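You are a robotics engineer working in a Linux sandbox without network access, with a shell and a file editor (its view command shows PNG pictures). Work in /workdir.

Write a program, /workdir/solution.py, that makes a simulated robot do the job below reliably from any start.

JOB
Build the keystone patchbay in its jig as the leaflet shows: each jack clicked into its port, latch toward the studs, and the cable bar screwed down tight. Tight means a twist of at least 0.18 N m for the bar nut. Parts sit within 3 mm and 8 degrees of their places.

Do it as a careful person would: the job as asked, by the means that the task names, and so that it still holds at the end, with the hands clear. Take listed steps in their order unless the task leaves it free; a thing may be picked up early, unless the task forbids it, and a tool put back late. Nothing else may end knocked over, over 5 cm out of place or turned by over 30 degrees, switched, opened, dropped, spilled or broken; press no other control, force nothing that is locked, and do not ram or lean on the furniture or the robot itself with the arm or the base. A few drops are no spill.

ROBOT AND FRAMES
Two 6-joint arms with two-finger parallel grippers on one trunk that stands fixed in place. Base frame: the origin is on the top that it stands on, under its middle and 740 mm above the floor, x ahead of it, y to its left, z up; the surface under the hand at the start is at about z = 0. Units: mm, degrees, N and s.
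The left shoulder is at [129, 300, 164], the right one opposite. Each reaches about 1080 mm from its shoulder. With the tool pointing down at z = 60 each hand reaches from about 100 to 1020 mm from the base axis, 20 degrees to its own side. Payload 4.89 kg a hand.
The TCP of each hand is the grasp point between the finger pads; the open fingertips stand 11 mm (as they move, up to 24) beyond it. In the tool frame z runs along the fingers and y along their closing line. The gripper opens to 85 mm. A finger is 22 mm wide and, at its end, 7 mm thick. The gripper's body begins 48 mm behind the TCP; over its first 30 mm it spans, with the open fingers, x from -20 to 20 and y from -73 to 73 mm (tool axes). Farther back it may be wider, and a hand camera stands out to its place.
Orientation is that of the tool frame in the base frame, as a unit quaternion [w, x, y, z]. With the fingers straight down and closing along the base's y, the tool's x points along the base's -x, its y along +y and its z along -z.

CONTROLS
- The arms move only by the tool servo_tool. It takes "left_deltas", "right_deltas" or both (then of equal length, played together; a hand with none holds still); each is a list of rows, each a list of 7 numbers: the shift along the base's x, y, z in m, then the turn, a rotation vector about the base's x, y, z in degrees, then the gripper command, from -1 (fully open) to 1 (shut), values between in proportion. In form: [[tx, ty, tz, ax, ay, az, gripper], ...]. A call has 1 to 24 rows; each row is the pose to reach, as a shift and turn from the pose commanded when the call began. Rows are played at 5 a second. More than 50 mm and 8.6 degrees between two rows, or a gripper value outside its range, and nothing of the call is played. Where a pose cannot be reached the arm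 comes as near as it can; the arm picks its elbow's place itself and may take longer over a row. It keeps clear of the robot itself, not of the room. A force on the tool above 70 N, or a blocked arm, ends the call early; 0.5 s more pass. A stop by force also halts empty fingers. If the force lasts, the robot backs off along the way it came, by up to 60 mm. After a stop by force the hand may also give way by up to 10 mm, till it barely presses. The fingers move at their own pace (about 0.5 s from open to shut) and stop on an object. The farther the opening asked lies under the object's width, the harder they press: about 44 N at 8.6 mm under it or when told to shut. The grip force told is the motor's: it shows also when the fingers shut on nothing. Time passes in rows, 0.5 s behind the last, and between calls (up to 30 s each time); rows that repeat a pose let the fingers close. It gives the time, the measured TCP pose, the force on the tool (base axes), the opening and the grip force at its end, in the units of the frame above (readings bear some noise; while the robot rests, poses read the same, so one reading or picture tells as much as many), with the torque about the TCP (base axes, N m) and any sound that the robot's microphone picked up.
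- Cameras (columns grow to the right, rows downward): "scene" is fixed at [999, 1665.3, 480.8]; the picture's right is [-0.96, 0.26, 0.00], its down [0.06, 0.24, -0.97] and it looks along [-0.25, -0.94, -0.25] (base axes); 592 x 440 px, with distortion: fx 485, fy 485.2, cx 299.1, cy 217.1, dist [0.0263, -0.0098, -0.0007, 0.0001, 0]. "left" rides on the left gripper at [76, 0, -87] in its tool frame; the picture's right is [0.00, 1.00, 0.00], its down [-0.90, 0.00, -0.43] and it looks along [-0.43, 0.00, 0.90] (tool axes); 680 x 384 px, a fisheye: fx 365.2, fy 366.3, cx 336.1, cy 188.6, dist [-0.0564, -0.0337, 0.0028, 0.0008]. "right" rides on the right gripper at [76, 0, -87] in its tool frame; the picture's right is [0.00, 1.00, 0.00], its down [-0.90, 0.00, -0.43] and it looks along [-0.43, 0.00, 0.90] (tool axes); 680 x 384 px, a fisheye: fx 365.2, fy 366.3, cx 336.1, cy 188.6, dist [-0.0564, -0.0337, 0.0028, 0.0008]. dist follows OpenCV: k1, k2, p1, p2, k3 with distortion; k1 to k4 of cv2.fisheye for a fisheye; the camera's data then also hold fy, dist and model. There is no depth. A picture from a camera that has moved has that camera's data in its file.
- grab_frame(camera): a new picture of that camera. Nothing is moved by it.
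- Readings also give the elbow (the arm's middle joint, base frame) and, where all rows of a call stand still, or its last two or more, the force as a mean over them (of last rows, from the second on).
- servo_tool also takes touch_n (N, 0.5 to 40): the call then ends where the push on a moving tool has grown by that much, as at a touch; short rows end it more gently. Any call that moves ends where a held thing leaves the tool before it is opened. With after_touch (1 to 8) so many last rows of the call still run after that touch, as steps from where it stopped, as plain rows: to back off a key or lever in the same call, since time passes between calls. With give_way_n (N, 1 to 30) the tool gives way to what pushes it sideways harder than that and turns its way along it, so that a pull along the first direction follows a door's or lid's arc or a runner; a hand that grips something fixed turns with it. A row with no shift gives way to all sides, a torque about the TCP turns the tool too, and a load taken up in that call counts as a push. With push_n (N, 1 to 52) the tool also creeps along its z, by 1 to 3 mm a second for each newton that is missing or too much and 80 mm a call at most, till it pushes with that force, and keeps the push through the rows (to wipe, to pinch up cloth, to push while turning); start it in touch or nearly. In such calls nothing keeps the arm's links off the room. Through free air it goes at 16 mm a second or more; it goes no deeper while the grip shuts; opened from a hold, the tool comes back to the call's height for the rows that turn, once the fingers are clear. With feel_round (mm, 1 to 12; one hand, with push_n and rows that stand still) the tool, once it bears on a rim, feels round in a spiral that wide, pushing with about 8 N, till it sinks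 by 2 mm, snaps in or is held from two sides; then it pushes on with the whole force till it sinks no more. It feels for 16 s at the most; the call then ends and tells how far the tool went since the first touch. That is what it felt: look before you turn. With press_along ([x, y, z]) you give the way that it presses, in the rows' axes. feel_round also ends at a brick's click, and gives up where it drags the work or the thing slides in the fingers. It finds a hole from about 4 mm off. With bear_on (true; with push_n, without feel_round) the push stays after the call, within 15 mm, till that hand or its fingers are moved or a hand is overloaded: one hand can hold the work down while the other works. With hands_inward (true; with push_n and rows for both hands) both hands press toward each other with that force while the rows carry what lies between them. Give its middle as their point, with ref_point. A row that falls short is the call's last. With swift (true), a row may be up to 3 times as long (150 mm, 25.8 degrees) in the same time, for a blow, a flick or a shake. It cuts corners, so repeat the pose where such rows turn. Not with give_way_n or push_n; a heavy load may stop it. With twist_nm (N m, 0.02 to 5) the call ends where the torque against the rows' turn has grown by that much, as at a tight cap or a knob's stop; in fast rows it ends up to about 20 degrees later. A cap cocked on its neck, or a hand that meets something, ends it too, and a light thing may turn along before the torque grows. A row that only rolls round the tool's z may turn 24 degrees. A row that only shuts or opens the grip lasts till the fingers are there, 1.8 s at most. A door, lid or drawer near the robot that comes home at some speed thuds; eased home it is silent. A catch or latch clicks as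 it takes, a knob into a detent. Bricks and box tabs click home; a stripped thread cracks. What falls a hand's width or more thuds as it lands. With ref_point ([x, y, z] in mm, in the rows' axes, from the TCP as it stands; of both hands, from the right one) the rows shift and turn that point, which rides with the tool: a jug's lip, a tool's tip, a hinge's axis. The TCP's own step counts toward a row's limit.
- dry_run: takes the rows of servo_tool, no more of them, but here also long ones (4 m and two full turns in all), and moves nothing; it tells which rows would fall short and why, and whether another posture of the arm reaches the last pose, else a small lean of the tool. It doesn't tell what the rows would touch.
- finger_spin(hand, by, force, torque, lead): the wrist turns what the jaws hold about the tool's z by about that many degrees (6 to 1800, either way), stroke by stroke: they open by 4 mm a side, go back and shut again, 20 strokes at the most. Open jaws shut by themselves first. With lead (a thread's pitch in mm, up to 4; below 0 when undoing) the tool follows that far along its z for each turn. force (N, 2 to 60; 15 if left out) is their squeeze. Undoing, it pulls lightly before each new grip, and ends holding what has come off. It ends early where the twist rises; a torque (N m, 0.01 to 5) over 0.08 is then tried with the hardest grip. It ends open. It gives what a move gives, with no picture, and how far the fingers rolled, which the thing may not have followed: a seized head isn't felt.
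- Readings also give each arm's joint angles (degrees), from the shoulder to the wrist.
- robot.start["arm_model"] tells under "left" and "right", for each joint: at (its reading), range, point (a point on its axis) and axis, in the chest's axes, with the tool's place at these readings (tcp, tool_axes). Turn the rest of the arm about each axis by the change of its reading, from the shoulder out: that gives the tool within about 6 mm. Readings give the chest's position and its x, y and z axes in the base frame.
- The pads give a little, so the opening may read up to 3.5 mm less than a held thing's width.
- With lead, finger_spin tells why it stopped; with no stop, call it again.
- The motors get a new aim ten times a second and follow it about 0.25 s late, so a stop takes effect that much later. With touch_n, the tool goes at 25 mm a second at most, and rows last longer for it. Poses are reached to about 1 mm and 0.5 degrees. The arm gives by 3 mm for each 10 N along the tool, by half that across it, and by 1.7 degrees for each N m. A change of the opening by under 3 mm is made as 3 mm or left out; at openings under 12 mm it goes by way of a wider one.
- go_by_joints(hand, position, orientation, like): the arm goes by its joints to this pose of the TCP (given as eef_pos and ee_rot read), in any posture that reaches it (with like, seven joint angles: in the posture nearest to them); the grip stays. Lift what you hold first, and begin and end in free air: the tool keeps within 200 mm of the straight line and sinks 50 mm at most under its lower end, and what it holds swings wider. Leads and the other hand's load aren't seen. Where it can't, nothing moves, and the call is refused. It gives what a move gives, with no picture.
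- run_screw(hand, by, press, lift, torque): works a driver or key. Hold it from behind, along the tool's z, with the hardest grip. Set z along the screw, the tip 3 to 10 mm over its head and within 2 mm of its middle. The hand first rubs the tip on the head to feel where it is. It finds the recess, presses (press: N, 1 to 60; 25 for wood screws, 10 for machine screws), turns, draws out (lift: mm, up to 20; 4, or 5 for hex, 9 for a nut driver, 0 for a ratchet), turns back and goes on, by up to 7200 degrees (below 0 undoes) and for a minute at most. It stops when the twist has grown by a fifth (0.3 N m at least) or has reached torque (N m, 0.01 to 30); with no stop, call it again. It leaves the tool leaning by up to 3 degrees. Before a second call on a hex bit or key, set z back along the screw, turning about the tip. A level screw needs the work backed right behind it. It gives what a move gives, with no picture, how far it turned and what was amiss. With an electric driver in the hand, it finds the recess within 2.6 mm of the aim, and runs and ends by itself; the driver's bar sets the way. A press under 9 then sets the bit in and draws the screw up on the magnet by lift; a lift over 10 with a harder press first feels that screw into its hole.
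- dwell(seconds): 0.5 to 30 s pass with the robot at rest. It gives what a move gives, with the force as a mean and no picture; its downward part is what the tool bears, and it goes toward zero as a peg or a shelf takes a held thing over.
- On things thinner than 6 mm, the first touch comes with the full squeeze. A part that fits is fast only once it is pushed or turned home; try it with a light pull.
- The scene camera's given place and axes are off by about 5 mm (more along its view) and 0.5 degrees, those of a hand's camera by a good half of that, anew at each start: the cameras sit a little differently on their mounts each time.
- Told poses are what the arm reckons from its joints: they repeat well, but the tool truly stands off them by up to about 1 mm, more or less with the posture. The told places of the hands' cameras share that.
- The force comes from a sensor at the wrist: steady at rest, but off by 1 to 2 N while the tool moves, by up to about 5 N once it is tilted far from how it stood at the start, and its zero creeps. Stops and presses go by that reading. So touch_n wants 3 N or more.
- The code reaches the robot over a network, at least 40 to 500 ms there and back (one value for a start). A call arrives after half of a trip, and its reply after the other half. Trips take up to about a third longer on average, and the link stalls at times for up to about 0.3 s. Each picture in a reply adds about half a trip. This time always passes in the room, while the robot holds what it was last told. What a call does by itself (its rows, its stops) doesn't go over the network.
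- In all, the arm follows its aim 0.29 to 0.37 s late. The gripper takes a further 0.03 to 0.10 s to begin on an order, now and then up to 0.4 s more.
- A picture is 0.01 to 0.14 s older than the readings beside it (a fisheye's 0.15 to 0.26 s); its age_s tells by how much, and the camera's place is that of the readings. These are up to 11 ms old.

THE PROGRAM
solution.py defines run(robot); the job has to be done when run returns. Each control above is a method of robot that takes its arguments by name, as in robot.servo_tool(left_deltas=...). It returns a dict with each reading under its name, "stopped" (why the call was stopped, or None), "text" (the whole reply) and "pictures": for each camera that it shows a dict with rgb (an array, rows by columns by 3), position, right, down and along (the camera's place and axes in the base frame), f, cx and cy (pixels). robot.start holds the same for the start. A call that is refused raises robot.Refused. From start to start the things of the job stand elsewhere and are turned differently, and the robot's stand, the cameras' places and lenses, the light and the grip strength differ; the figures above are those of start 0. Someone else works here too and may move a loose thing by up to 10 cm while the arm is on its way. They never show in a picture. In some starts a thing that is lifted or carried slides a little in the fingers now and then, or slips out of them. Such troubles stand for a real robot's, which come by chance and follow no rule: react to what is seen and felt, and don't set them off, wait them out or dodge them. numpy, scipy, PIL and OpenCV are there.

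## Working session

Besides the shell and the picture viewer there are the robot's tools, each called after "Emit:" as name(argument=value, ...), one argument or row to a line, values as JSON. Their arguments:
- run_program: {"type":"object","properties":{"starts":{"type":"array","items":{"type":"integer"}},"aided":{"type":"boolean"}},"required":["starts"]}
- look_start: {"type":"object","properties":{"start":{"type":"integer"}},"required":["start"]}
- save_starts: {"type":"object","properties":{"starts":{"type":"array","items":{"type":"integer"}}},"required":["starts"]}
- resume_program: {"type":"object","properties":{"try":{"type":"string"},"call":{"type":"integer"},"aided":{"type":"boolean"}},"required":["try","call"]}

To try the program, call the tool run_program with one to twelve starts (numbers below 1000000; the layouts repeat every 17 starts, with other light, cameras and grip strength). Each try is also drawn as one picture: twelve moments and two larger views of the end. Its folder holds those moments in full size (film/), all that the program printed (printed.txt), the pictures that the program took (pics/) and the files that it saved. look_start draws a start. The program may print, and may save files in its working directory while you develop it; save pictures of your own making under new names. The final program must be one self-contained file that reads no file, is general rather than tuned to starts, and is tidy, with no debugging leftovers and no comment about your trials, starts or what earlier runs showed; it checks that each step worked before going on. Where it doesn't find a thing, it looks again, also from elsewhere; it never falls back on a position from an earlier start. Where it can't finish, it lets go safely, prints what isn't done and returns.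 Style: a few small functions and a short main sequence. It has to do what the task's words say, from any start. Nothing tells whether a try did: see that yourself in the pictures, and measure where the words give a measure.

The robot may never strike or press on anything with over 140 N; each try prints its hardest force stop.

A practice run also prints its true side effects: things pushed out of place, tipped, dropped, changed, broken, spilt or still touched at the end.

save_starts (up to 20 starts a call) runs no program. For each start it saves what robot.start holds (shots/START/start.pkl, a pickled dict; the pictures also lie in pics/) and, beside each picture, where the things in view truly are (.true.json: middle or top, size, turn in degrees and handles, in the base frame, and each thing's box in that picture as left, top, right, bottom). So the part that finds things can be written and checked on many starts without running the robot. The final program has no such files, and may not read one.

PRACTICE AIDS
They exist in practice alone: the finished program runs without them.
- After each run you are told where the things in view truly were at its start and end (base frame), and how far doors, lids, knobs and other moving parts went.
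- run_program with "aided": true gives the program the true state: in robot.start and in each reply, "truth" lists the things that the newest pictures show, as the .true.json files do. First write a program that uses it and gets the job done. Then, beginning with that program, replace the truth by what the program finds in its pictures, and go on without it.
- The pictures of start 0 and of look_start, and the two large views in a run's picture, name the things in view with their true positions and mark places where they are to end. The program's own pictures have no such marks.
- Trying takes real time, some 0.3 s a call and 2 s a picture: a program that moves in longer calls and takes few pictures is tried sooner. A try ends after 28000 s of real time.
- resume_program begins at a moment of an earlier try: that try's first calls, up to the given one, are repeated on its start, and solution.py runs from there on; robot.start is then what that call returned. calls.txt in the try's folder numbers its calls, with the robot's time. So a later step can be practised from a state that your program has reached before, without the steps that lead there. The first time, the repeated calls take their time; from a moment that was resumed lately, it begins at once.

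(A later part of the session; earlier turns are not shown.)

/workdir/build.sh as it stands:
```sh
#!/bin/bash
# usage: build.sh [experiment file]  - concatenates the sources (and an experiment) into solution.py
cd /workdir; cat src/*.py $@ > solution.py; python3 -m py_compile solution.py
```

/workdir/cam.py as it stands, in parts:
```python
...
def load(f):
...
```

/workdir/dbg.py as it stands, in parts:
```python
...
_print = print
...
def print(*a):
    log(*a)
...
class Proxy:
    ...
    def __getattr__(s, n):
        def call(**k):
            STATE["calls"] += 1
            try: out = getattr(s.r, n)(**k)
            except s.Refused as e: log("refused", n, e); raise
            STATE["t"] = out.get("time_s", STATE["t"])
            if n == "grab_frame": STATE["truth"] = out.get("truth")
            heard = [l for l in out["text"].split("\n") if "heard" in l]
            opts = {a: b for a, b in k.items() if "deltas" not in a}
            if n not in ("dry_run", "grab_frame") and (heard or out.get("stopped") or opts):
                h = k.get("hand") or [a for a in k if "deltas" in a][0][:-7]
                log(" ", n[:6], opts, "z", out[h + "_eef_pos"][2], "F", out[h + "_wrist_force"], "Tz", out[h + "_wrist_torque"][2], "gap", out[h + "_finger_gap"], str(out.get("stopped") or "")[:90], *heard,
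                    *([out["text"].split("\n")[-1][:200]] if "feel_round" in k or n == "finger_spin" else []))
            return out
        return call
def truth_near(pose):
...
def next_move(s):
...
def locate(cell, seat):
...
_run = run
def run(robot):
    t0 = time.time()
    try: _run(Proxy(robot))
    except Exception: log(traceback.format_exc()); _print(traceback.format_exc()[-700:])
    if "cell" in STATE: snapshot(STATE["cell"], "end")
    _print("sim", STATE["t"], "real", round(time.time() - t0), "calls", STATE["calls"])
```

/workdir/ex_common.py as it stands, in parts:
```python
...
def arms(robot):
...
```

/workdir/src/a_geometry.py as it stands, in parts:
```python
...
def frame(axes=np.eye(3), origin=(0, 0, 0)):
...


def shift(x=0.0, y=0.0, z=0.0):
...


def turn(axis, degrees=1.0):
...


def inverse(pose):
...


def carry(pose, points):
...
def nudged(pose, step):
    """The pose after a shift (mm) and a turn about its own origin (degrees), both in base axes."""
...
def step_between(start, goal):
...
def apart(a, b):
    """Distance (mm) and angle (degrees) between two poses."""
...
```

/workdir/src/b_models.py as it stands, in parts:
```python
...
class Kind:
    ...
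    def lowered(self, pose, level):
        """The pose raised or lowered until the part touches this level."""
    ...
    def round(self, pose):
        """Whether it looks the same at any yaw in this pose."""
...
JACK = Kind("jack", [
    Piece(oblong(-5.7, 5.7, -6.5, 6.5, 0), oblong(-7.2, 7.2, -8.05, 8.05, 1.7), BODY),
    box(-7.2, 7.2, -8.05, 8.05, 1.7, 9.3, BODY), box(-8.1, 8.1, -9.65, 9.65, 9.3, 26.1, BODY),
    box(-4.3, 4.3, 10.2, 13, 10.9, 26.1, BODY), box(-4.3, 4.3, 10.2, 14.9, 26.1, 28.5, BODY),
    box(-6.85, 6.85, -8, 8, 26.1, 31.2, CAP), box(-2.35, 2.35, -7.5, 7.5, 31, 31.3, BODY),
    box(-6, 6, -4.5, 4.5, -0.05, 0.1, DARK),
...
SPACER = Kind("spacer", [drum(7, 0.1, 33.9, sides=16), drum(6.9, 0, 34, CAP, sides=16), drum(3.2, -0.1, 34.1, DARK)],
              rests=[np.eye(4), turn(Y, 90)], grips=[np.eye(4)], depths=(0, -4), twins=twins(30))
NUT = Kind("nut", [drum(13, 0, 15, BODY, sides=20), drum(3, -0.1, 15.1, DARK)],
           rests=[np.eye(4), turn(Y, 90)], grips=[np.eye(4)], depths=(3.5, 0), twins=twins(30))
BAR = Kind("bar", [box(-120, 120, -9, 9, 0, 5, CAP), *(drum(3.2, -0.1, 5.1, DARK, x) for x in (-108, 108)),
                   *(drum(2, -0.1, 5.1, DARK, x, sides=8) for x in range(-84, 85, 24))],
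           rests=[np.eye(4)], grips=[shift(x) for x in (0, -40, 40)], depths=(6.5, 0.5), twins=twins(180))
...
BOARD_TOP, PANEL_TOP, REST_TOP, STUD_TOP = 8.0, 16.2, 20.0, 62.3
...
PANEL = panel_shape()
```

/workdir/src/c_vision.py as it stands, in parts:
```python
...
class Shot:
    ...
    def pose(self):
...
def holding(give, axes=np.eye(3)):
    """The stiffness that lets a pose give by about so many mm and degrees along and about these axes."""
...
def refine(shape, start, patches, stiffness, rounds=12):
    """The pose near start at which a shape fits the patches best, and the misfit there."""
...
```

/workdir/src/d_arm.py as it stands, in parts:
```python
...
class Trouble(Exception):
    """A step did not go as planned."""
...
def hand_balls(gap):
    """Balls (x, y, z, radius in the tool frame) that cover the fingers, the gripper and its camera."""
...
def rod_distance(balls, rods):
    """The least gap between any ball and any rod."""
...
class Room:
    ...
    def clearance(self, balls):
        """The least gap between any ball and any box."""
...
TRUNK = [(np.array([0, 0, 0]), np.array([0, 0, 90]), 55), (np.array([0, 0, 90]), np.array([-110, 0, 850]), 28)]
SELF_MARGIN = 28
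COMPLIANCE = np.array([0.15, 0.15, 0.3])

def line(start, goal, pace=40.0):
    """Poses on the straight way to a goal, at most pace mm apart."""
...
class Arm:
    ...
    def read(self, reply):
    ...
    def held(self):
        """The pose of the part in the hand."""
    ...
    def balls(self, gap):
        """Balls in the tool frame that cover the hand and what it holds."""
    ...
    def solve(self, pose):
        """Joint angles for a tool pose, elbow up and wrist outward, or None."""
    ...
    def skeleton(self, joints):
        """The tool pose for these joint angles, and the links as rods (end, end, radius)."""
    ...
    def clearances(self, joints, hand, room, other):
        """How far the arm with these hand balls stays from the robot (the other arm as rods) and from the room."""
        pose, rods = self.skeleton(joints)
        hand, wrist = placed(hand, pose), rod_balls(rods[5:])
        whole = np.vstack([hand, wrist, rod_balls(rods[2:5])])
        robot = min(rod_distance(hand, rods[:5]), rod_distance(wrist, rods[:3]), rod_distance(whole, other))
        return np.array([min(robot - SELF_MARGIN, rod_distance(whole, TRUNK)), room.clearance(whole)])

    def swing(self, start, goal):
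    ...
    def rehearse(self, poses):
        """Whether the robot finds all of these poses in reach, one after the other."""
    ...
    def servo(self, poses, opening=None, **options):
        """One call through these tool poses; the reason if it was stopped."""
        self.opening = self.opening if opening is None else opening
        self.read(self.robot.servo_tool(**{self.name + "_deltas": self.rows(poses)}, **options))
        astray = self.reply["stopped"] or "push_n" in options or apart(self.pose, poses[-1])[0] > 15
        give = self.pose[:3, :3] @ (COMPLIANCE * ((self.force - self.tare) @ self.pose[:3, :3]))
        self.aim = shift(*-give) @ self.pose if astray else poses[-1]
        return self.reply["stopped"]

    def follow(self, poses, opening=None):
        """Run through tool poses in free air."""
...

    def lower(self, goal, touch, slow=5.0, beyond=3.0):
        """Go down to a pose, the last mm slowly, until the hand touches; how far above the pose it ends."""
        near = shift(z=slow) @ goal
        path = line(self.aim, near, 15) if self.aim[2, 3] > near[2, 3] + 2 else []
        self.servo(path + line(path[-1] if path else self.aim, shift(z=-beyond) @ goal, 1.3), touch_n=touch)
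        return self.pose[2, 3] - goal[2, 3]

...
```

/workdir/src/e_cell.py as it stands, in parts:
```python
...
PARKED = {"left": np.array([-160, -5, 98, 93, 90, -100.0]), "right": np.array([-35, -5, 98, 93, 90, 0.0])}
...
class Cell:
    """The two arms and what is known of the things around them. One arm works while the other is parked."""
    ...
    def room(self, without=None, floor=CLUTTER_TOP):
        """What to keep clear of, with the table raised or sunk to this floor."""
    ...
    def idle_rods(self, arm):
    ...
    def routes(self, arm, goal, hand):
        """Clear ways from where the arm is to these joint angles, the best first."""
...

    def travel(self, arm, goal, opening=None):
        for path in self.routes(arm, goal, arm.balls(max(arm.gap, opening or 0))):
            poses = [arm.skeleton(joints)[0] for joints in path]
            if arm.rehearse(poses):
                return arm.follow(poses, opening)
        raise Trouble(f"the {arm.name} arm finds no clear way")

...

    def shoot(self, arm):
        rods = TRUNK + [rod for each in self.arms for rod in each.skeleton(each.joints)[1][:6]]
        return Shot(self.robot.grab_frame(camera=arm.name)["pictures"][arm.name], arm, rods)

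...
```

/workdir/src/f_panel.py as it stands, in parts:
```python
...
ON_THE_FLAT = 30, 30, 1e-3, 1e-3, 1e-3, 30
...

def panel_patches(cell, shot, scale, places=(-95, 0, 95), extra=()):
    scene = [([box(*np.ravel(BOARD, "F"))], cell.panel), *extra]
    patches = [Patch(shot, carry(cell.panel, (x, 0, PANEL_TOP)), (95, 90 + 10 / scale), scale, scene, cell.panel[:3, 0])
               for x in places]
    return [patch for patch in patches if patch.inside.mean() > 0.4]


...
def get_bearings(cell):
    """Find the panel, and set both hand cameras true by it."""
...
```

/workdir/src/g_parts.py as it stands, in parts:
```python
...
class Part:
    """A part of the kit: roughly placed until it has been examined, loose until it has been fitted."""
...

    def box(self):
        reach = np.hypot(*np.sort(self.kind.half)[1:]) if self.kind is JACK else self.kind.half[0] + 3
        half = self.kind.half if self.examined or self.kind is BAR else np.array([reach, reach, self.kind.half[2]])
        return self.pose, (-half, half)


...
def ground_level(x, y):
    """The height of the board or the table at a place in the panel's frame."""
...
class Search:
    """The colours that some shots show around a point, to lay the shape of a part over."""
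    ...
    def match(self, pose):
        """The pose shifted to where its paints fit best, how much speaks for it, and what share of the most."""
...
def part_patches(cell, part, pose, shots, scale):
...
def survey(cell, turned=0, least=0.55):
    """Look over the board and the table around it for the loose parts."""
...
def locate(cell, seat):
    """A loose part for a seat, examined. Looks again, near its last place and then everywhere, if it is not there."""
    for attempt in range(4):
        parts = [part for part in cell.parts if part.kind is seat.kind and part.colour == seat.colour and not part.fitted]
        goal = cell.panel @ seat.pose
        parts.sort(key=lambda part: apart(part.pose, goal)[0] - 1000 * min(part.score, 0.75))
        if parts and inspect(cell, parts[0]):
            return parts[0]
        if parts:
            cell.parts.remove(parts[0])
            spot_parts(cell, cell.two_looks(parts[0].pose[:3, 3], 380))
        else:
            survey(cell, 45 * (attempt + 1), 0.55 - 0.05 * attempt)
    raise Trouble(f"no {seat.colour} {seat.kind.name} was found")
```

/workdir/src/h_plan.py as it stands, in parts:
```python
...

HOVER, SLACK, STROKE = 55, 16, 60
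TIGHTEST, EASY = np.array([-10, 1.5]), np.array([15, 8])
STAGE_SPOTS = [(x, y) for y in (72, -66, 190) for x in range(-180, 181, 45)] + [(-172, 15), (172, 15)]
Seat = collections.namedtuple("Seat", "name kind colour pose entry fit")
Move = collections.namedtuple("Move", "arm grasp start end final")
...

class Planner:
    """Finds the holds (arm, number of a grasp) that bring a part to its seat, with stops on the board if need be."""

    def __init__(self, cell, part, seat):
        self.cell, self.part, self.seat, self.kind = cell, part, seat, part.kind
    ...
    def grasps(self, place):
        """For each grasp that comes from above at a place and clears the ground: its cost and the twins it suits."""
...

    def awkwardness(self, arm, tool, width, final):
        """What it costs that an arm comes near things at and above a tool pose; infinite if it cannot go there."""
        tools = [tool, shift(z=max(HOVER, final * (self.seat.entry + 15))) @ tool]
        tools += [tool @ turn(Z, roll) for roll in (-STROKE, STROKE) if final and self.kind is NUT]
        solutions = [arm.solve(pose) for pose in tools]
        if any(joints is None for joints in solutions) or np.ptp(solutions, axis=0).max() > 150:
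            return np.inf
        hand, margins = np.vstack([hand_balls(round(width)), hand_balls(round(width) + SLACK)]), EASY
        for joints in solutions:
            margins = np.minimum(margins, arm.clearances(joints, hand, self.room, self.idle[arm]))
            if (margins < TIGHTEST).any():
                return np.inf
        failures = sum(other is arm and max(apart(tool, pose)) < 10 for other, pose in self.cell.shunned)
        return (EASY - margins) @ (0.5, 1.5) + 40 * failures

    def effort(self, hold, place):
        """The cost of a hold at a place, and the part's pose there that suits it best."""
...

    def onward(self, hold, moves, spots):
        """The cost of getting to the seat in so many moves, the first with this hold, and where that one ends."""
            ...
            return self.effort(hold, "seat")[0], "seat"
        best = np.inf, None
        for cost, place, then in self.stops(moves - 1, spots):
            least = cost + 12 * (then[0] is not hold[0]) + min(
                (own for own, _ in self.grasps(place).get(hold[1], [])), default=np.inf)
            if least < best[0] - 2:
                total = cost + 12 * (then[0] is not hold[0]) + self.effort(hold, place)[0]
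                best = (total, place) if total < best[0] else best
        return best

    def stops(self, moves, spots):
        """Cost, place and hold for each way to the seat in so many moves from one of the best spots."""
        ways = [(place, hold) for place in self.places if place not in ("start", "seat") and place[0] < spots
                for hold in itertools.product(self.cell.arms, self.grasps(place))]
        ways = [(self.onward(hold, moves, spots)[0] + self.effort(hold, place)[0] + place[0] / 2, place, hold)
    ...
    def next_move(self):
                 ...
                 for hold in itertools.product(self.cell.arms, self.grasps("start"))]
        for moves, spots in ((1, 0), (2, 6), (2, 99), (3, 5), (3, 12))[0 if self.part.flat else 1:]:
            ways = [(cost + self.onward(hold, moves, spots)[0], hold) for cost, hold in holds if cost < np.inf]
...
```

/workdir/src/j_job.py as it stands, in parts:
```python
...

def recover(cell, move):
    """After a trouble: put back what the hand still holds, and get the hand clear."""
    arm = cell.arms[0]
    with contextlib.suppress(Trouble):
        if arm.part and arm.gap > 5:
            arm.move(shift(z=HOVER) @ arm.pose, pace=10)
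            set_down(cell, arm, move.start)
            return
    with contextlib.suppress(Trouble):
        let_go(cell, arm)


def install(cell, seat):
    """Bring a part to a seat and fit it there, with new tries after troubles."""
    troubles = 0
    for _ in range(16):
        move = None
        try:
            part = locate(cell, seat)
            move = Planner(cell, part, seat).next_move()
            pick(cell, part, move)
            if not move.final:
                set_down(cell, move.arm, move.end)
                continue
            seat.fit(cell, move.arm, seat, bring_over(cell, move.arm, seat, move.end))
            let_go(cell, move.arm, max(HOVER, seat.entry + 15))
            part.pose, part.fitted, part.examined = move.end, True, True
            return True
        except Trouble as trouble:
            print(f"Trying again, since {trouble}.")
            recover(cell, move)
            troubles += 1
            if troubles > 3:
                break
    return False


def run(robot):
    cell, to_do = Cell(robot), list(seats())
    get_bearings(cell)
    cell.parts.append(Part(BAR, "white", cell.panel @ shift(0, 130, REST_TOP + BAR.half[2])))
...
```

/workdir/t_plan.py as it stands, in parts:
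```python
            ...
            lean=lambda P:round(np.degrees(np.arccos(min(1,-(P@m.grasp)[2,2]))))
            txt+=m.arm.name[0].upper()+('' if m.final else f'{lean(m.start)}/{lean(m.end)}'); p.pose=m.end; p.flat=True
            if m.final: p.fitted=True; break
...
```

Emit:
resume_program(
  try="020_start17",
  call=474,
)

```text
start 17: the program ran to its end; ended at 1095 s after 11 calls; force stops 0; side effects: none; picture: runs/024_start17/film.png
truly, at the start (base frame, mm): spacer tube middle [469.0, 469.0, 25.0], turned -79.0 degrees; spacer tube middle [534.0, 310.0, 25.0], turned -91.0 degrees; cable bar middle [390.0, 284.0, 23.0], turned -135.0 degrees; panel jack middle [372.0, 555.0, 17.0], turned -169.0 degrees; panel jack middle [488.0, 252.0, 17.0], turned 98.0 degrees; panel jack middle [583.0, 533.0, 17.0], turned -146.0 degrees; panel jack middle [219.0, 56.0, 17.0], turned 55.0 degrees; panel jack middle [499.0, 678.0, 9.0], turned 4.0 degrees; panel jack middle [529.0, 639.0, 13.0], turned 45.0 degrees; panel jack middle [163.0, 263.0, 17.0], turned -110.0 degrees; panel jack middle [120.0, 207.0, 18.0], turned -83.0 degrees; bar nut middle [293.0, 158.0, 16.0], turned -115.0 degrees; bar nut middle [61.0, 75.0, 8.0], turned -117.0 degrees; patchbay leaflet middle [535.0, 99.0, 133.0], turned -136.0 degrees; patchbay kit board middle [348.0, 327.0, 10.0], turned -135.0 degrees; blue network lead middle [567.0, 749.0, 3.0]
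truly, at the end (base frame, mm): spacer tube middle [469.0, 469.0, 25.0], turned -79.0 degrees; spacer tube middle [534.0, 311.0, 25.0], turned -91.0 degrees; cable bar middle [391.0, 285.0, 23.0], turned -135.0 degrees; panel jack middle [356.0, 437.0, 25.0], turned -135.0 degrees; panel jack middle [339.0, 420.0, 24.0], turned -134.0 degrees; panel jack middle [254.0, 335.0, 25.0], turned -135.0 degrees; panel jack middle [219.0, 56.0, 17.0], turned 55.0 degrees; panel jack middle [499.0, 678.0, 9.0], turned 4.0 degrees; panel jack middle [530.0, 640.0, 13.0], turned 45.0 degrees; panel jack middle [322.0, 403.0, 25.0], turned -134.0 degrees; panel jack middle [305.0, 386.0, 25.0], turned -134.0 degrees; bar nut middle [295.0, 161.0, 16.0], turned -115.0 degrees; bar nut middle [61.0, 75.0, 8.0], turned -117.0 degrees; keystone panel middle [299.0, 376.0, 35.0], turned -135.0 degrees; patchbay kit board middle [348.0, 327.0, 10.0], turned -135.0 degrees; patchbay leaflet middle [535.0, 99.0, 133.0], turned -136.0 degrees
push 1078.8 [304.7 386.7  47.5] aim [305.3 387.3  41.3] F [-3.6 -2.6 21.6] gap 24.8 [  63.9   56.6   49.6  106.3   89.7 -162.2] ['heard: snap']
unload 1080.2 [304.7 386.6  47.5] aim [304.7 386.7  47.5] F [ 0.2  3.8 10.3] gap 24.8 [  63.9   56.4   49.9  106.7   89.7 -162.2] []
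wait 1081.9 [304.7 386.6  47.5] aim [304.7 386.7  47.5] F [ 0.1  3.  10. ] gap 24.8 [  63.9   56.4   50.   106.8   89.7 -162.2] []
open 1084.2 [304.7 386.6  47.5] aim [304.7 386.7  47.5] F [0.3 0.4 0.2] gap 39.2 [  63.9   56.4   50.   106.8   89.6 -162.2] []
up 1085.6 [304.3 385.6  52.5] aim [304.7 386.7  58.5] F [ 0.3  0.3 -0.7] gap 39.2 [  63.9   56.3   49.2  105.5   89.8 -162.1] []
up 1087.1 [304.2 385.3  63.6] aim [304.7 386.7  69.5] F [ 0.4  0.  -0.5] gap 39.2 [  63.9   55.8   48.6  104.3   89.8 -162.1] []
up 1088.5 [304.3 385.   74.2] aim [304.7 386.7  80.5] F [ 0.5  0.4 -0.8] gap 39.2 [  63.9   55.3   48.   103.2   89.8 -162.1] []
up 1090.0 [304.3 385.4  86.1] aim [304.7 386.7  91.5] F [ 0.4 -0.1 -0.7] gap 39.2 [  63.9   54.8   47.1  101.9   89.8 -162.1] []
up 1091.4 [304.1 384.8  96.5] aim [304.7 386.7 102.5] F [ 0.   0.6 -0.8] gap 39.2 [  63.9   54.4   46.4  100.6   89.8 -162.1] []
wait 1093.5 [304.1 384.9  96.6] aim [304.7 386.7 102.5] F [ 0.1  0.3 -0.6] gap 39.2 [  63.9   54.4   46.4  100.6   89.8 -162.1] []
up 1095.1 [304.1 385.  126.9] aim [304.7 386.7 132.5] F [ 0.3 -0.2 -0.6] gap 39.2 [  63.9   53.5   43.6   97.    89.8 -162.1] []
[('left', array([-159.9,   -4.9,   97.9,   92.9,   90.2, -100. ])), ('right', array([  63.9,   53.5,   43.6,   97. ,   89.8, -162.1]))]
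```

```bash
cd /workdir; python3 - <<'E'
s=open('src/d_arm.py').read()
s=s.replace('''        give = self.pose[:3, :3] @ (COMPLIANCE * ((self.force - self.tare) @ self.pose[:3, :3]))
        self.aim = shift(*-give) @ self.pose if astray else poses[-1]
''','''        self.aim = self.pose if astray else poses[-1]
''')
s=s.replace("SELF_MARGIN = 28\nCOMPLIANCE = np.array([0.15, 0.15, 0.3])","SELF_MARGIN, LINK_MARGIN = 28, 35")
s=s.replace('''        return np.array([min(robot - SELF_MARGIN, rod_distance(whole, TRUNK)), room.clearance(whole)])
''','''        robot = min(robot - SELF_MARGIN, rod_distance(whole, TRUNK))
        whole[len(hand):, 3] += LINK_MARGIN
        return np.array([robot, room.clearance(whole)])
''')
i=s.index("    def lower(")
s=s[:i]+'''    def lower(self, goal, touch, slow=5.0, beyond=3.0, pace=1.3):
        """Go down to a pose, the last mm slowly, until the hand touches; how far above the pose it ends."""
        near = shift(z=slow) @ goal
        path = line(self.aim, near, 15) if self.aim[2, 3] > near[2, 3] + 2 else []
        path += line(path[-1] if path else self.aim, shift(z=-beyond) @ goal, pace)
        stopped = self.servo(path, touch_n=touch)
        if stopped and "as was asked" not in stopped:
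            raise Trouble(f"the {self.name} arm was {stopped}")
        return self.pose[2, 3] - goal[2, 3]

    def push(self, newtons, **options):
        """Push down with a force, then take the load off again; whether something snapped."""
        self.servo([self.aim] * 6, push_n=newtons, **options)
        snapped = "snap" in self.reply["text"]
        for _ in range(5):
            if self.force[2] - self.tare[2] > 3:
                self.servo([shift(z=0.27 * (self.force[2] - self.tare[2])) @ self.aim] * 4)
        self.aim = self.pose
        return snapped

    def grip(self, opening):
        self.servo([self.aim] * 3, opening)

    def rise(self, height):
        """Go straight up from where the hand has been in touch with things."""
        stopped = self.servo(line(self.aim, shift(z=height) @ self.aim, 20) + [shift(z=height) @ self.aim])
        self.aim, self.tare = self.pose, self.force
        if stopped:
            raise Trouble(f"the {self.name} arm was {stopped}")
'''
open('src/d_arm.py','w').write(s)

s=open('src/e_cell.py').read()
i=s.index("    def travel("); j=s.index("    def go(")
s=s[:i]+'''    def way(self, arm, goal, gap, then=()):
        """Tool poses on a clear way to these joint angles, which the robot can follow and go on from to some more."""
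        for path in self.routes(arm, goal, arm.balls(gap)) if goal is not None else []:
            poses = [arm.skeleton(joints)[0] for joints in path]
            if arm.rehearse([*poses, *then]):
                return poses
        raise Trouble(f"the {arm.name} arm finds no clear way")

    def park(self, arm):
        if np.abs(arm.joints - PARKED[arm.name]).max() > 3:
            arm.follow(self.way(arm, PARKED[arm.name], arm.gap))

    def go(self, arm, pose, opening=None, then=()):
        """Park the other arm, then take this one through free air to a tool pose."""
        self.park(next(other for other in self.arms if other is not arm))
        self.arms.sort(key=lambda other: other is not arm)
        arm.follow(self.way(arm, arm.solve(pose), max(arm.gap, opening or 0), then), opening)

    @contextlib.contextmanager
    def trying(self, arm, tool):
        """Remember a tool pose as one to avoid if what is done here ends in trouble."""
        self.shunned.append((arm, tool))
        yield
        self.shunned.pop()

'''+s[s.index("    def shoot("):]
open('src/e_cell.py','w').write(s)

s=open('src/h_plan.py').read()
s=s.replace("HOVER, SLACK, STROKE = 55, 16, 60\nTIGHTEST, EASY = np.array([-10, 1.5]), np.array([15, 8])","HOVER, SLACK, STROKE, OVERTRAVEL = 55, 16, 60, 18\nTIGHTEST, EASY, AWKWARD = np.array([-10, 1.5]), np.array([18, 8]), 30")
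s=s.replace('''        failures = sum(other is arm and max(apart(tool, pose)) < 10 for other, pose in self.cell.shunned)
        return (EASY - margins) @ (0.5, 1.5) + 40 * failures
''','''        if final:
            deep = arm.solve(shift(z=-OVERTRAVEL) @ tool)
            if deep is None:
                return np.inf
            margins[0] = min(margins[0], arm.clearances(deep, hand, self.room, self.idle[arm])[0])
        failures = sum(other is arm and max(apart(tool, pose)) < 10 for other, pose in self.cell.shunned)
        return (EASY - margins) @ (2, 1.5) + 2 * AWKWARD * failures
''')
i=s.index("        for moves, spots in ((1, 0)")
s=s[:i]+'''        best = np.inf, None
        for moves, spots in ((1, 0), (2, 6), (2, 99), (3, 5), (3, 12))[0 if self.part.flat else 1:]:
            if best[0] < AWKWARD * moves:
                break
            for cost, hold in holds:
                if cost < np.inf and cost + self.onward(hold, moves, spots)[0] + 20 * moves < best[0]:
                    rest, place = self.onward(hold, moves, spots)
                    ends = (self.effort(hold, end)[1] for end in ("start", place))
                    best = cost + rest + 20 * moves, Move(hold[0], self.kind.grasps[hold[1]][0], *ends, moves == 1)
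        if best[1] is None:
            raise Trouble(f"no hand can get hold of the {self.part.colour} {self.kind.name}")
        return best[1]
'''
s=s.replace('''        best = np.inf, None
        for moves, spots in ((1, 0), (2, 6), (2, 99), (3, 5), (3, 12))[0 if self.part.flat else 1:]:
            if best[0] < AWKWARD * moves:
                break
''','''        best = np.inf, None
        for moves, spots, enough in SEARCHES[0 if self.part.flat else 1:]:
            if best[0] < enough:
                break
''')
s=s.replace("Seat = coll","# Number of moves, number of spots tried, and the cost of a plan found before that makes this search needless.\nSEARCHES = (1, 0, 0), (2, 6, 60), (2, 99, 95), (3, 5, 110), (3, 12, 170)\nSeat = coll")
s=s.replace("TIGHTEST, EASY, AWKWARD = np.array([-10, 1.5]), np.array([18, 8]), 30","TIGHTEST, EASY = np.array([-10, 1.5]), np.array([18, 8])").replace("2 * AWKWARD * failures","70 * failures")
open('src/h_plan.py','w').write(s)
E
python3 - <<'E'
s=open('/workdir/t_plan.py').read()
s=s.replace("txt+=m.arm.name[0].upper()+","mg=min(m.arm.clearances(m.arm.solve(shift(z=dz)@P@m.grasp),hand_balls(40),cell.room(),cell.idle_rods(m.arm))[0] for P,dz in ((m.start,0),(m.end,-18*m.final)))\n            txt+=m.arm.name[0].upper()+(f'({mg:.0f})' if mg<15 else '')+")
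open('/workdir/t_plan.py','w').write(s)
E
(OMP_NUM_THREADS=1 timeout 550 python3 t_plan.py 0 & OMP_NUM_THREADS=1 timeout 550 python3 t_plan.py 1; wait)
```

```text
tool vs fk [1.11 0.55 1.23 0.17 0.13 0.15]
17 L30/60L L0/0L30/60L R30/60R L30/60R R0/0R30/60R R30/60R L18/15L30/60R L0/0L30/60R L R15/15R R L R15/15R t 84 19
21 L30/60L L(11)45/45R R0/0R30/60R R30/60R R0/0R30/60R R0/0R30/60R L49/60R R15/15R30/60R L R R R R t 93 24
18 L30/60L L0/0L30/60L L0/0L30/60R R15/15R45/45R R45/45R L30/60R R45/45R L L0/0R R L L(10) t 51 12
19 L15/15L30/60L L0/0L30/60L L30/60L R30/60R R(13)30/60R R20/30R30/60R L30/60R L30/60R L L0/0R R L t 68 14
20 L30/60L L0/0L30/60L L30/30L30/60L R30/60R R0/0R30/60R L30/60R R45/45R L(14)30/60R L L0/0R R L t 53 14
22 L0/0L30/60L L0/0L30/60R L30/60R R0/0R30/60R L(15)45/45R R23/60R L30/60R L30/60R L R15/15R R R R15/15R t 53 12
23 L30/60L L30/60L R45/45R L30/60R R15/15R45/45R R30/60R R15/15R45/45R L30/60R L L0/0R R L R t 40 10
25 L30/30L30/60L L15/15L30/60L L30/60L R45/45R R45/45R L30/60R L30/60R L0/0L30/60R L R(9) R R0/0L R t 62 16
24 L30/60L R0/0L30/60R L30/60R R30/60R R(-0)30/30R30/60R R15/15R30/60R R0/0R30/60R L30/60R L L0/0R R L R t 83 20
28 L30/60L L26/15L30/60L R15/15R45/45R L30/60R L30/60R R30/60R L45/45R R(10)30/60R L L0/0R R L15/15L R t 41 11
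27 L45/45L R0/0R45/45R L30/60R R30/30R30/60R R30/60R R30/30R45/45R R45/45R R R30/30R R R t 47 12
30 R45/45R R0/0L30/60R L30/60R R45/45R30/60R R30/60R L30/60R L30/60R L30/60R L R15/15R R R R t 44 14
29 L0/0L30/60L L30/30L30/60L L30/60L R15/15R30/60R R0/0R45/45R L45/45R L30/60R L30/60R L L0/0R R L R t 61 13
31 L30/60L L30/60R L30/60R R0/0R30/60R R30/60R R30/60R L30/60R L30/60R R R R L R(10) t 24 11
```

```bash
cd /workdir; python3 - <<'E'
s=open('src/h_plan.py').read()
s=s.replace("HOVER, SLACK, STROKE, OVERTRAVEL = 55,","HOVER, SLACK, STROKE, OVERTRAVEL = 60,")
i=s.index("    def awkwardness"); j=s.index("    def effort")
s=s[:i]+'''    def awkwardness(self, arm, tool, width, final):
        """What it costs that an arm comes near things when it works at a tool pose; infinite if it cannot."""
        solutions = [arm.solve(pose) for pose in visits(self.kind, tool, final)]
        if any(joints is None for joints in solutions) or np.ptp(solutions, axis=0).max() > 150:
            return np.inf
        hand, margins = np.vstack([hand_balls(round(width)), hand_balls(round(width) + SLACK)]), EASY
        for joints in solutions:
            robot, room = arm.clearances(joints, hand, self.room, self.idle[arm])
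            margins = np.minimum(margins, (robot, np.inf if final and joints is solutions[-1] else room))
            if (margins < TIGHTEST).any():
                return np.inf
        failures = sum(other is arm and max(apart(tool, pose)) < 10 for other, pose in self.cell.shunned)
        return (EASY - margins) @ (2, 1.5) + 70 * failures

'''+s[j:]
s=s.replace('''class Planner:''','''def visits(kind, tool, final):
    """The poses that a hand is told to take for its work at a tool pose; at a seat, the last one makes it press."""
    poses = [shift(z=HOVER) @ tool, tool]
    if final and kind is NUT:
        poses += [tool @ turn(Z, -STROKE), tool @ turn(Z, STROKE)]
    return poses + [shift(z=-(OVERTRAVEL if kind is JACK else 6)) @ tool] * final


class Planner:''')
open('src/h_plan.py','w').write(s)
E
cat > src/i_skills.py <<'E'


# ---------------------------------------------------------------- handling

PANEL_PLAY = 1.5, 1.5, 1e-3, 1e-3, 1e-3, 0.3
IN_THE_FINGERS = 3, 3, 1e-3, 1e-3, 1e-3, 1
PITCH, MOST_STROKES, TIGHT = 1.0, 26, 0.35


class Stuck(Exception):
    """A part sits in its seat so that it can be neither finished nor taken out."""


def check_grip(arm):
    if abs(arm.gap + 1 - arm.part.kind.width(arm.grasp)) > 3.5:
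        raise Trouble(f"the {arm.part} is not in the fingers as it should be")


def seen_at(cell, part, pose, shot, give, axes=np.eye(3)):
    """The pose near a given one at which a shot shows a part, as far as it may give along these axes."""
    if part.kind.round(pose):
        give = (*give[:5], 1e-3)
    for scale in (1, 2.4):
        pose, _ = refine(part.kind.shape, pose, part_patches(cell, part, pose, [shot], scale), holding(give, axes))
    return pose


def seen_panel(cell, shot, extra=()):
    """How the panel stands off its usual place, as seen from close by."""
    scene = [(part.kind.shape, part.pose) for part in cell.parts if part.fitted] + list(extra)
    panel, _ = refine(PANEL, cell.panel, panel_patches(cell, shot, 1.6, scene), holding(PANEL_PLAY))
    print("   panel", step_between(cell.panel, panel).round(1))
    return panel @ inverse(cell.panel)


def approach(cell, part, move):
    """Bring the open hand over a part, make sure of the way onward, and take a last look at the part."""
    arm, width = move.arm, part.kind.width(move.grasp)
    hover, *then = visits(part.kind, move.start @ move.grasp, False)
    with cell.trying(arm, then[0]):
        cell.go(arm, hover, width + SLACK, then)
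    hover, *then = visits(part.kind, move.end @ move.grasp, move.final)
    with cell.trying(arm, then[0]):
        cell.way(arm, arm.solve(hover), width, then)
    shot = cell.shoot(arm)
    part.pose = seen_at(cell, part, move.start, shot, ON_THE_FLAT)
    distance, angle = apart(part.pose, move.start)
    if distance > 4 or angle > 8 or Search(part, [shot], 3).match(part.pose)[2] < 0.25:
        raise Trouble(f"the {part} is no longer where it was")


def pick(cell, part, move):
    """Grip a part, see how it sits in the fingers, and lift it."""
    arm, tool = move.arm, part.pose @ move.grasp
    with cell.trying(arm, tool):
        arm.move(shift(z=38) @ tool)
        if arm.lower(tool, touch=6, slow=6, beyond=0) > 2.5:
            raise Trouble(f"the fingers met something on their way to the {part}")
        arm.grip(0)
        arm.part, arm.grasp = part, move.grasp
        cell.parts.remove(part)
        check_grip(arm)
    pose = shift(z=part.pose[2, 3] - arm.held()[2, 3]) @ arm.held()
    if move.final:
        pose = seen_at(cell, part, pose, cell.shoot(arm), IN_THE_FINGERS, arm.pose[:3, :3])
    arm.grasp = inverse(pose) @ arm.pose
    arm.rise(HOVER)
    check_grip(arm)


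def let_go(cell, arm):
    """Open the fingers and draw the hand up and away."""
    if arm.part:
        arm.part.leave_at(cell, arm.held())
        arm.part = None
    arm.grip(min(max(arm.opening, arm.gap + SLACK - 2), 85))
    arm.rise(HOVER)


def set_down(cell, arm, place):
    tool = place @ arm.grasp
    with cell.trying(arm, tool):
        cell.go(arm, shift(z=HOVER) @ tool)
        check_grip(arm)
        arm.move(shift(z=22) @ tool)
        arm.lower(tool, touch=4, beyond=5)
    let_go(cell, arm)


def bring_over(cell, arm, seat, place):
    """Carry the part over its seat and line it up by a picture from there; the pose that it is to have."""
    cell.go(arm, shift(z=HOVER) @ place @ arm.grasp)
    check_grip(arm)
    shot = cell.shoot(arm)
    slide = apart(arm.held(), seen_at(cell, arm.part, arm.held(), shot, IN_THE_FINGERS, arm.pose[:3, :3]))
    if slide[0] > 1.3 or slide[1] > 3:
        raise Trouble(f"the {arm.part} has slid in the fingers")
    place = seen_panel(cell, shot, [(seat.kind.shape, arm.held())]) @ place
    for rise in (10, 4):
        arm.move(shift(z=seat.entry + rise) @ place @ arm.grasp, pace=20)
    return place


def click_in(cell, arm, seat, place):
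    """Push a jack into its port until it snaps. Once it is in the port, pulling it would lift the panel."""
    tool = place @ arm.grasp
    arm.lower(shift(z=seat.entry) @ tool, touch=5, beyond=5)
    for attempt in range(4):
        if attempt % 2:
            snapped = arm.push(50) if attempt > 1 else arm.push(35, feel_round=3)
        else:
            arm.lower(shift(z=-OVERTRAVEL) @ frame(tool[:3, :3], (*arm.pose[:2, 3], tool[2, 3])),
                      touch=22 + 8 * attempt, slow=30, beyond=0, pace=2)
            snapped = "snap" in arm.reply["text"]
        height = arm.pose[2, 3] - tool[2, 3]
        if snapped or attempt > 1 and height < 0.7:
            return
        if attempt > 0 and height > seat.entry - 1.5:
            raise Trouble("the jack did not find its port")
    raise Stuck


def slide_on(cell, arm, seat, place):
    """Lower a part over its studs, and feel for them if it lands on their tips."""
    tool = place @ arm.grasp
    for _ in range(3):
        if arm.pose[2, 3] - tool[2, 3] > seat.entry - 4:
            arm.lower(shift(z=seat.entry) @ tool, touch=7, beyond=7)
        if arm.pose[2, 3] - tool[2, 3] < seat.entry - 4 and arm.lower(tool, touch=10) < 2.5:
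            return
        arm.push(10, feel_round=3)
        tool[:2, 3] = arm.pose[:2, 3]
    raise Trouble(f"the {arm.part} did not go down over the stud")


def screw_down(cell, arm, seat, place):
    """Start a nut on its stud, run it down stroke by stroke and tighten it."""
    def rolled(roll, sunk=0.0):
        return nudged(place, np.array([0, 0, height - sunk, 0, 0, -roll])) @ arm.grasp

    height, rolls = seat.entry, np.linspace(-STROKE, STROKE, 7)
    arm.follow([rolled(roll, -4) for roll in np.linspace(0, -STROKE, 10)])
    height += arm.lower(rolled(-STROKE), touch=4) - 1.5
    width = NUT.width(arm.grasp)
    print("   nut starts at", height)
    for stroke in range(MOST_STROKES):
        if arm.servo([rolled(roll, (roll + STROKE) / 360 * PITCH) for roll in rolls[1:]], twist_nm=0.2):
            break
        height -= 2 * STROKE / 360 * PITCH
        arm.servo([arm.aim] * 2 + [rolled(roll) for roll in rolls[-2::-1]], width + 10)
        arm.servo([arm.aim] * 2, width - 5)
        check_grip(arm)
    print("   strokes", stroke, height)
    for _ in range(3):
        arm.read(cell.robot.finger_spin(hand=arm.name, by=180, force=20, torque=TIGHT, lead=PITCH))
        arm.aim, arm.opening = arm.pose, arm.gap
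        if "rose to the torque" in arm.reply["text"]:
            return
    raise Stuck


def check_seated(cell, arm, part, place):
    """Look whether a part has stayed in its seat."""
    shot = cell.shoot(arm)
    part.pose = place
    expected = seen_panel(cell, shot, [(part.kind.shape, place)]) @ place
    seen = seen_at(cell, part, expected, shot, (0.1, 0.1, 5, 1e-3, 1e-3, 1e-3))
    print("   seated", step_between(expected, seen), Search(part, [shot], 3).match(seen)[2])
    part.fitted = part.examined = True
E
python3 - <<'E'
s=open('/workdir/src/g_parts.py').read()
s=s.replace('''    def box(self):''','''    def __str__(self):
        return f"{self.colour} {self.kind.name}"

    def leave_at(self, cell, pose):
        """Note that it has left the hand there, so that it is the first to be looked for, on the ground below."""
        level = ground_level(*carry(inverse(cell.panel), pose[:3, 3])[:2])
        self.pose, self.score, self.examined = self.kind.lowered(pose, level), np.inf, False
        cell.parts.append(self)

    def box(self):''')
s=s.replace("apart(part.pose, goal)[0] - 1000 * min(part.score, 0.75))","apart(part.pose, goal)[0] - 1000 * (min(part.score, 0.75) + np.isinf(part.score)))")
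open('/workdir/src/g_parts.py','w').write(s)
s=open('/workdir/src/f_panel.py').read()
s=s.replace("def panel_patches(cell, shot, scale, places=(-95, 0, 95), extra=()):","def panel_patches(cell, shot, scale, extra=()):").replace("for x in places]","for x in (-95, 0, 95)]")
open('/workdir/src/f_panel.py','w').write(s)
s=open('/workdir/src/j_job.py').read()
i=s.index("def recover")
s=s[:i]+'''def recover(cell, move):
    """After a trouble: put back what the hand still holds, and get the hand clear."""
    arm = cell.arms[0]
    with contextlib.suppress(Trouble):
        if arm.part and arm.gap > 5 and apart(arm.held(), move.start)[0] > 10:
            arm.rise(max(move.end[2, 3] + HOVER - arm.held()[2, 3], 1))
            return set_down(cell, arm, move.start)
    with contextlib.suppress(Trouble):
        if arm.part or arm.pose[2, 3] < 90:
            let_go(cell, arm)


def advance(cell, seat):
    """Take a part one move nearer to a seat; whether it is then fitted there."""
    part = locate(cell, seat)
    move = Planner(cell, part, seat).next_move()
    try:
        approach(cell, part, move)
        pick(cell, part, move)
        if move.final:
            seat.fit(cell, move.arm, seat, bring_over(cell, move.arm, seat, move.end))
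            let_go(cell, move.arm)
            check_seated(cell, move.arm, part, move.end)
        else:
            set_down(cell, move.arm, move.end)
    except Trouble:
        recover(cell, move)
        raise
    return move.final


def install(cell, seat):
    """Fit a part to a seat, with new tries after troubles; whether that worked."""
    troubles = 0
    for _ in range(24):
        try:
            if advance(cell, seat):
                return True
        except Trouble as trouble:
            print(f"Trouble with {seat.name}: {trouble}.")
            troubles += 1
            if troubles > 6:
                break
        except Stuck:
            let_go(cell, cell.arms[0])
            break
    return False


def build(cell, to_do):
    while to_do and install(cell, to_do[0]):
        print(f"Done: {to_do.pop(0).name}.")
    cell.park(cell.arms[0])
    if to_do:
        print("Not done: " + ", ".join(seat.name for seat in to_do) + ".")


def run(robot):
    cell = Cell(robot)
    get_bearings(cell)
    cell.parts.append(Part(BAR, "white", cell.panel @ shift(0, 130, REST_TOP + BAR.half[2])))
    survey(cell)
    build(cell, list(seats()))
'''
open('/workdir/src/j_job.py','w').write(s)
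s=open('/workdir/dbg.py').read()
s=s.replace('''if "heard" in l]''','''if "heard" in l or l.startswith("hardest") and l != STATE.get("hardest")]
            for l in heard:
                if l.startswith("hardest"): STATE["hardest"] = l; _print(l)''')
s=s.replace('''str(out.get("stopped") or "")[:90]''','''("touch" if "as was asked" in str(out.get("stopped")) else str(out.get("stopped") or "")[:150])''')
s=s.replace('''*heard,
                    *([out["text"].split("\\n")[-1][:200]] if "feel_round" in k or n == "finger_spin" else []))''','''*heard)''')
s=s.replace('''    try: _run(Proxy(robot))''','''    try: (resume if "RESUME" in globals() else _run)(Proxy(robot))''')
s+='''
def resume(robot):
    import base64
    m, model = pickle.loads(base64.b64decode(RESUME)); robot.start = dict(model, **robot.start); cell = Cell(robot); STATE["calls"] = m["call"]
    cell.panel = m["panel"]; cell.arms.sort(key=lambda a: m["order"].index(a.name))
    for a in cell.arms: a.mount_error, a.wood, a.aim, a.opening, a.tare = m["arms"][a.name]
    for n, c, pose, score, ex, flat, fit in m["parts"]:
        p = Part({k.name: k for k in (JACK, NUT, SPACER, BAR)}[n], c, pose, score); p.examined, p.flat, p.fitted = ex, flat, fit; cell.parts.append(p)
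    to_do = list(seats()); k = [s.name for s in to_do].index(m["tag"])
    build(cell, globals().get("PICK", lambda x: x)(to_do[k:]))
'''
open('/workdir/dbg.py','w').write(s)
E
cat > mkresume.py <<'E'
import pickle,sys,base64,os
d,call=sys.argv[1],int(sys.argv[2]); marks=pickle.load(open(f'runs/{d}/data.pkl','rb'))[1]
m=[m for m in marks if m['call']<=call and m['tag']!='end'][-1]; st=pickle.load(open('shots/0/start.pkl','rb'))
open('res.py','w').write('\nRESUME=%r\n'%base64.b64encode(pickle.dumps((m,{'arm_model':st['arm_model']})))+(f'PICK=lambda x:{sys.argv[3]}\n' if len(sys.argv)>3 else ''))
os.system('./build.sh dbg.py res.py'); print('resume',d,'at call',m['call'],m['tag'])
E
cat > ex11.py <<'E'

_seats=seats
def seats(): return list(_seats())[7:]
E
./build.sh dbg.py ex11.py
```

```text
(no output)
```

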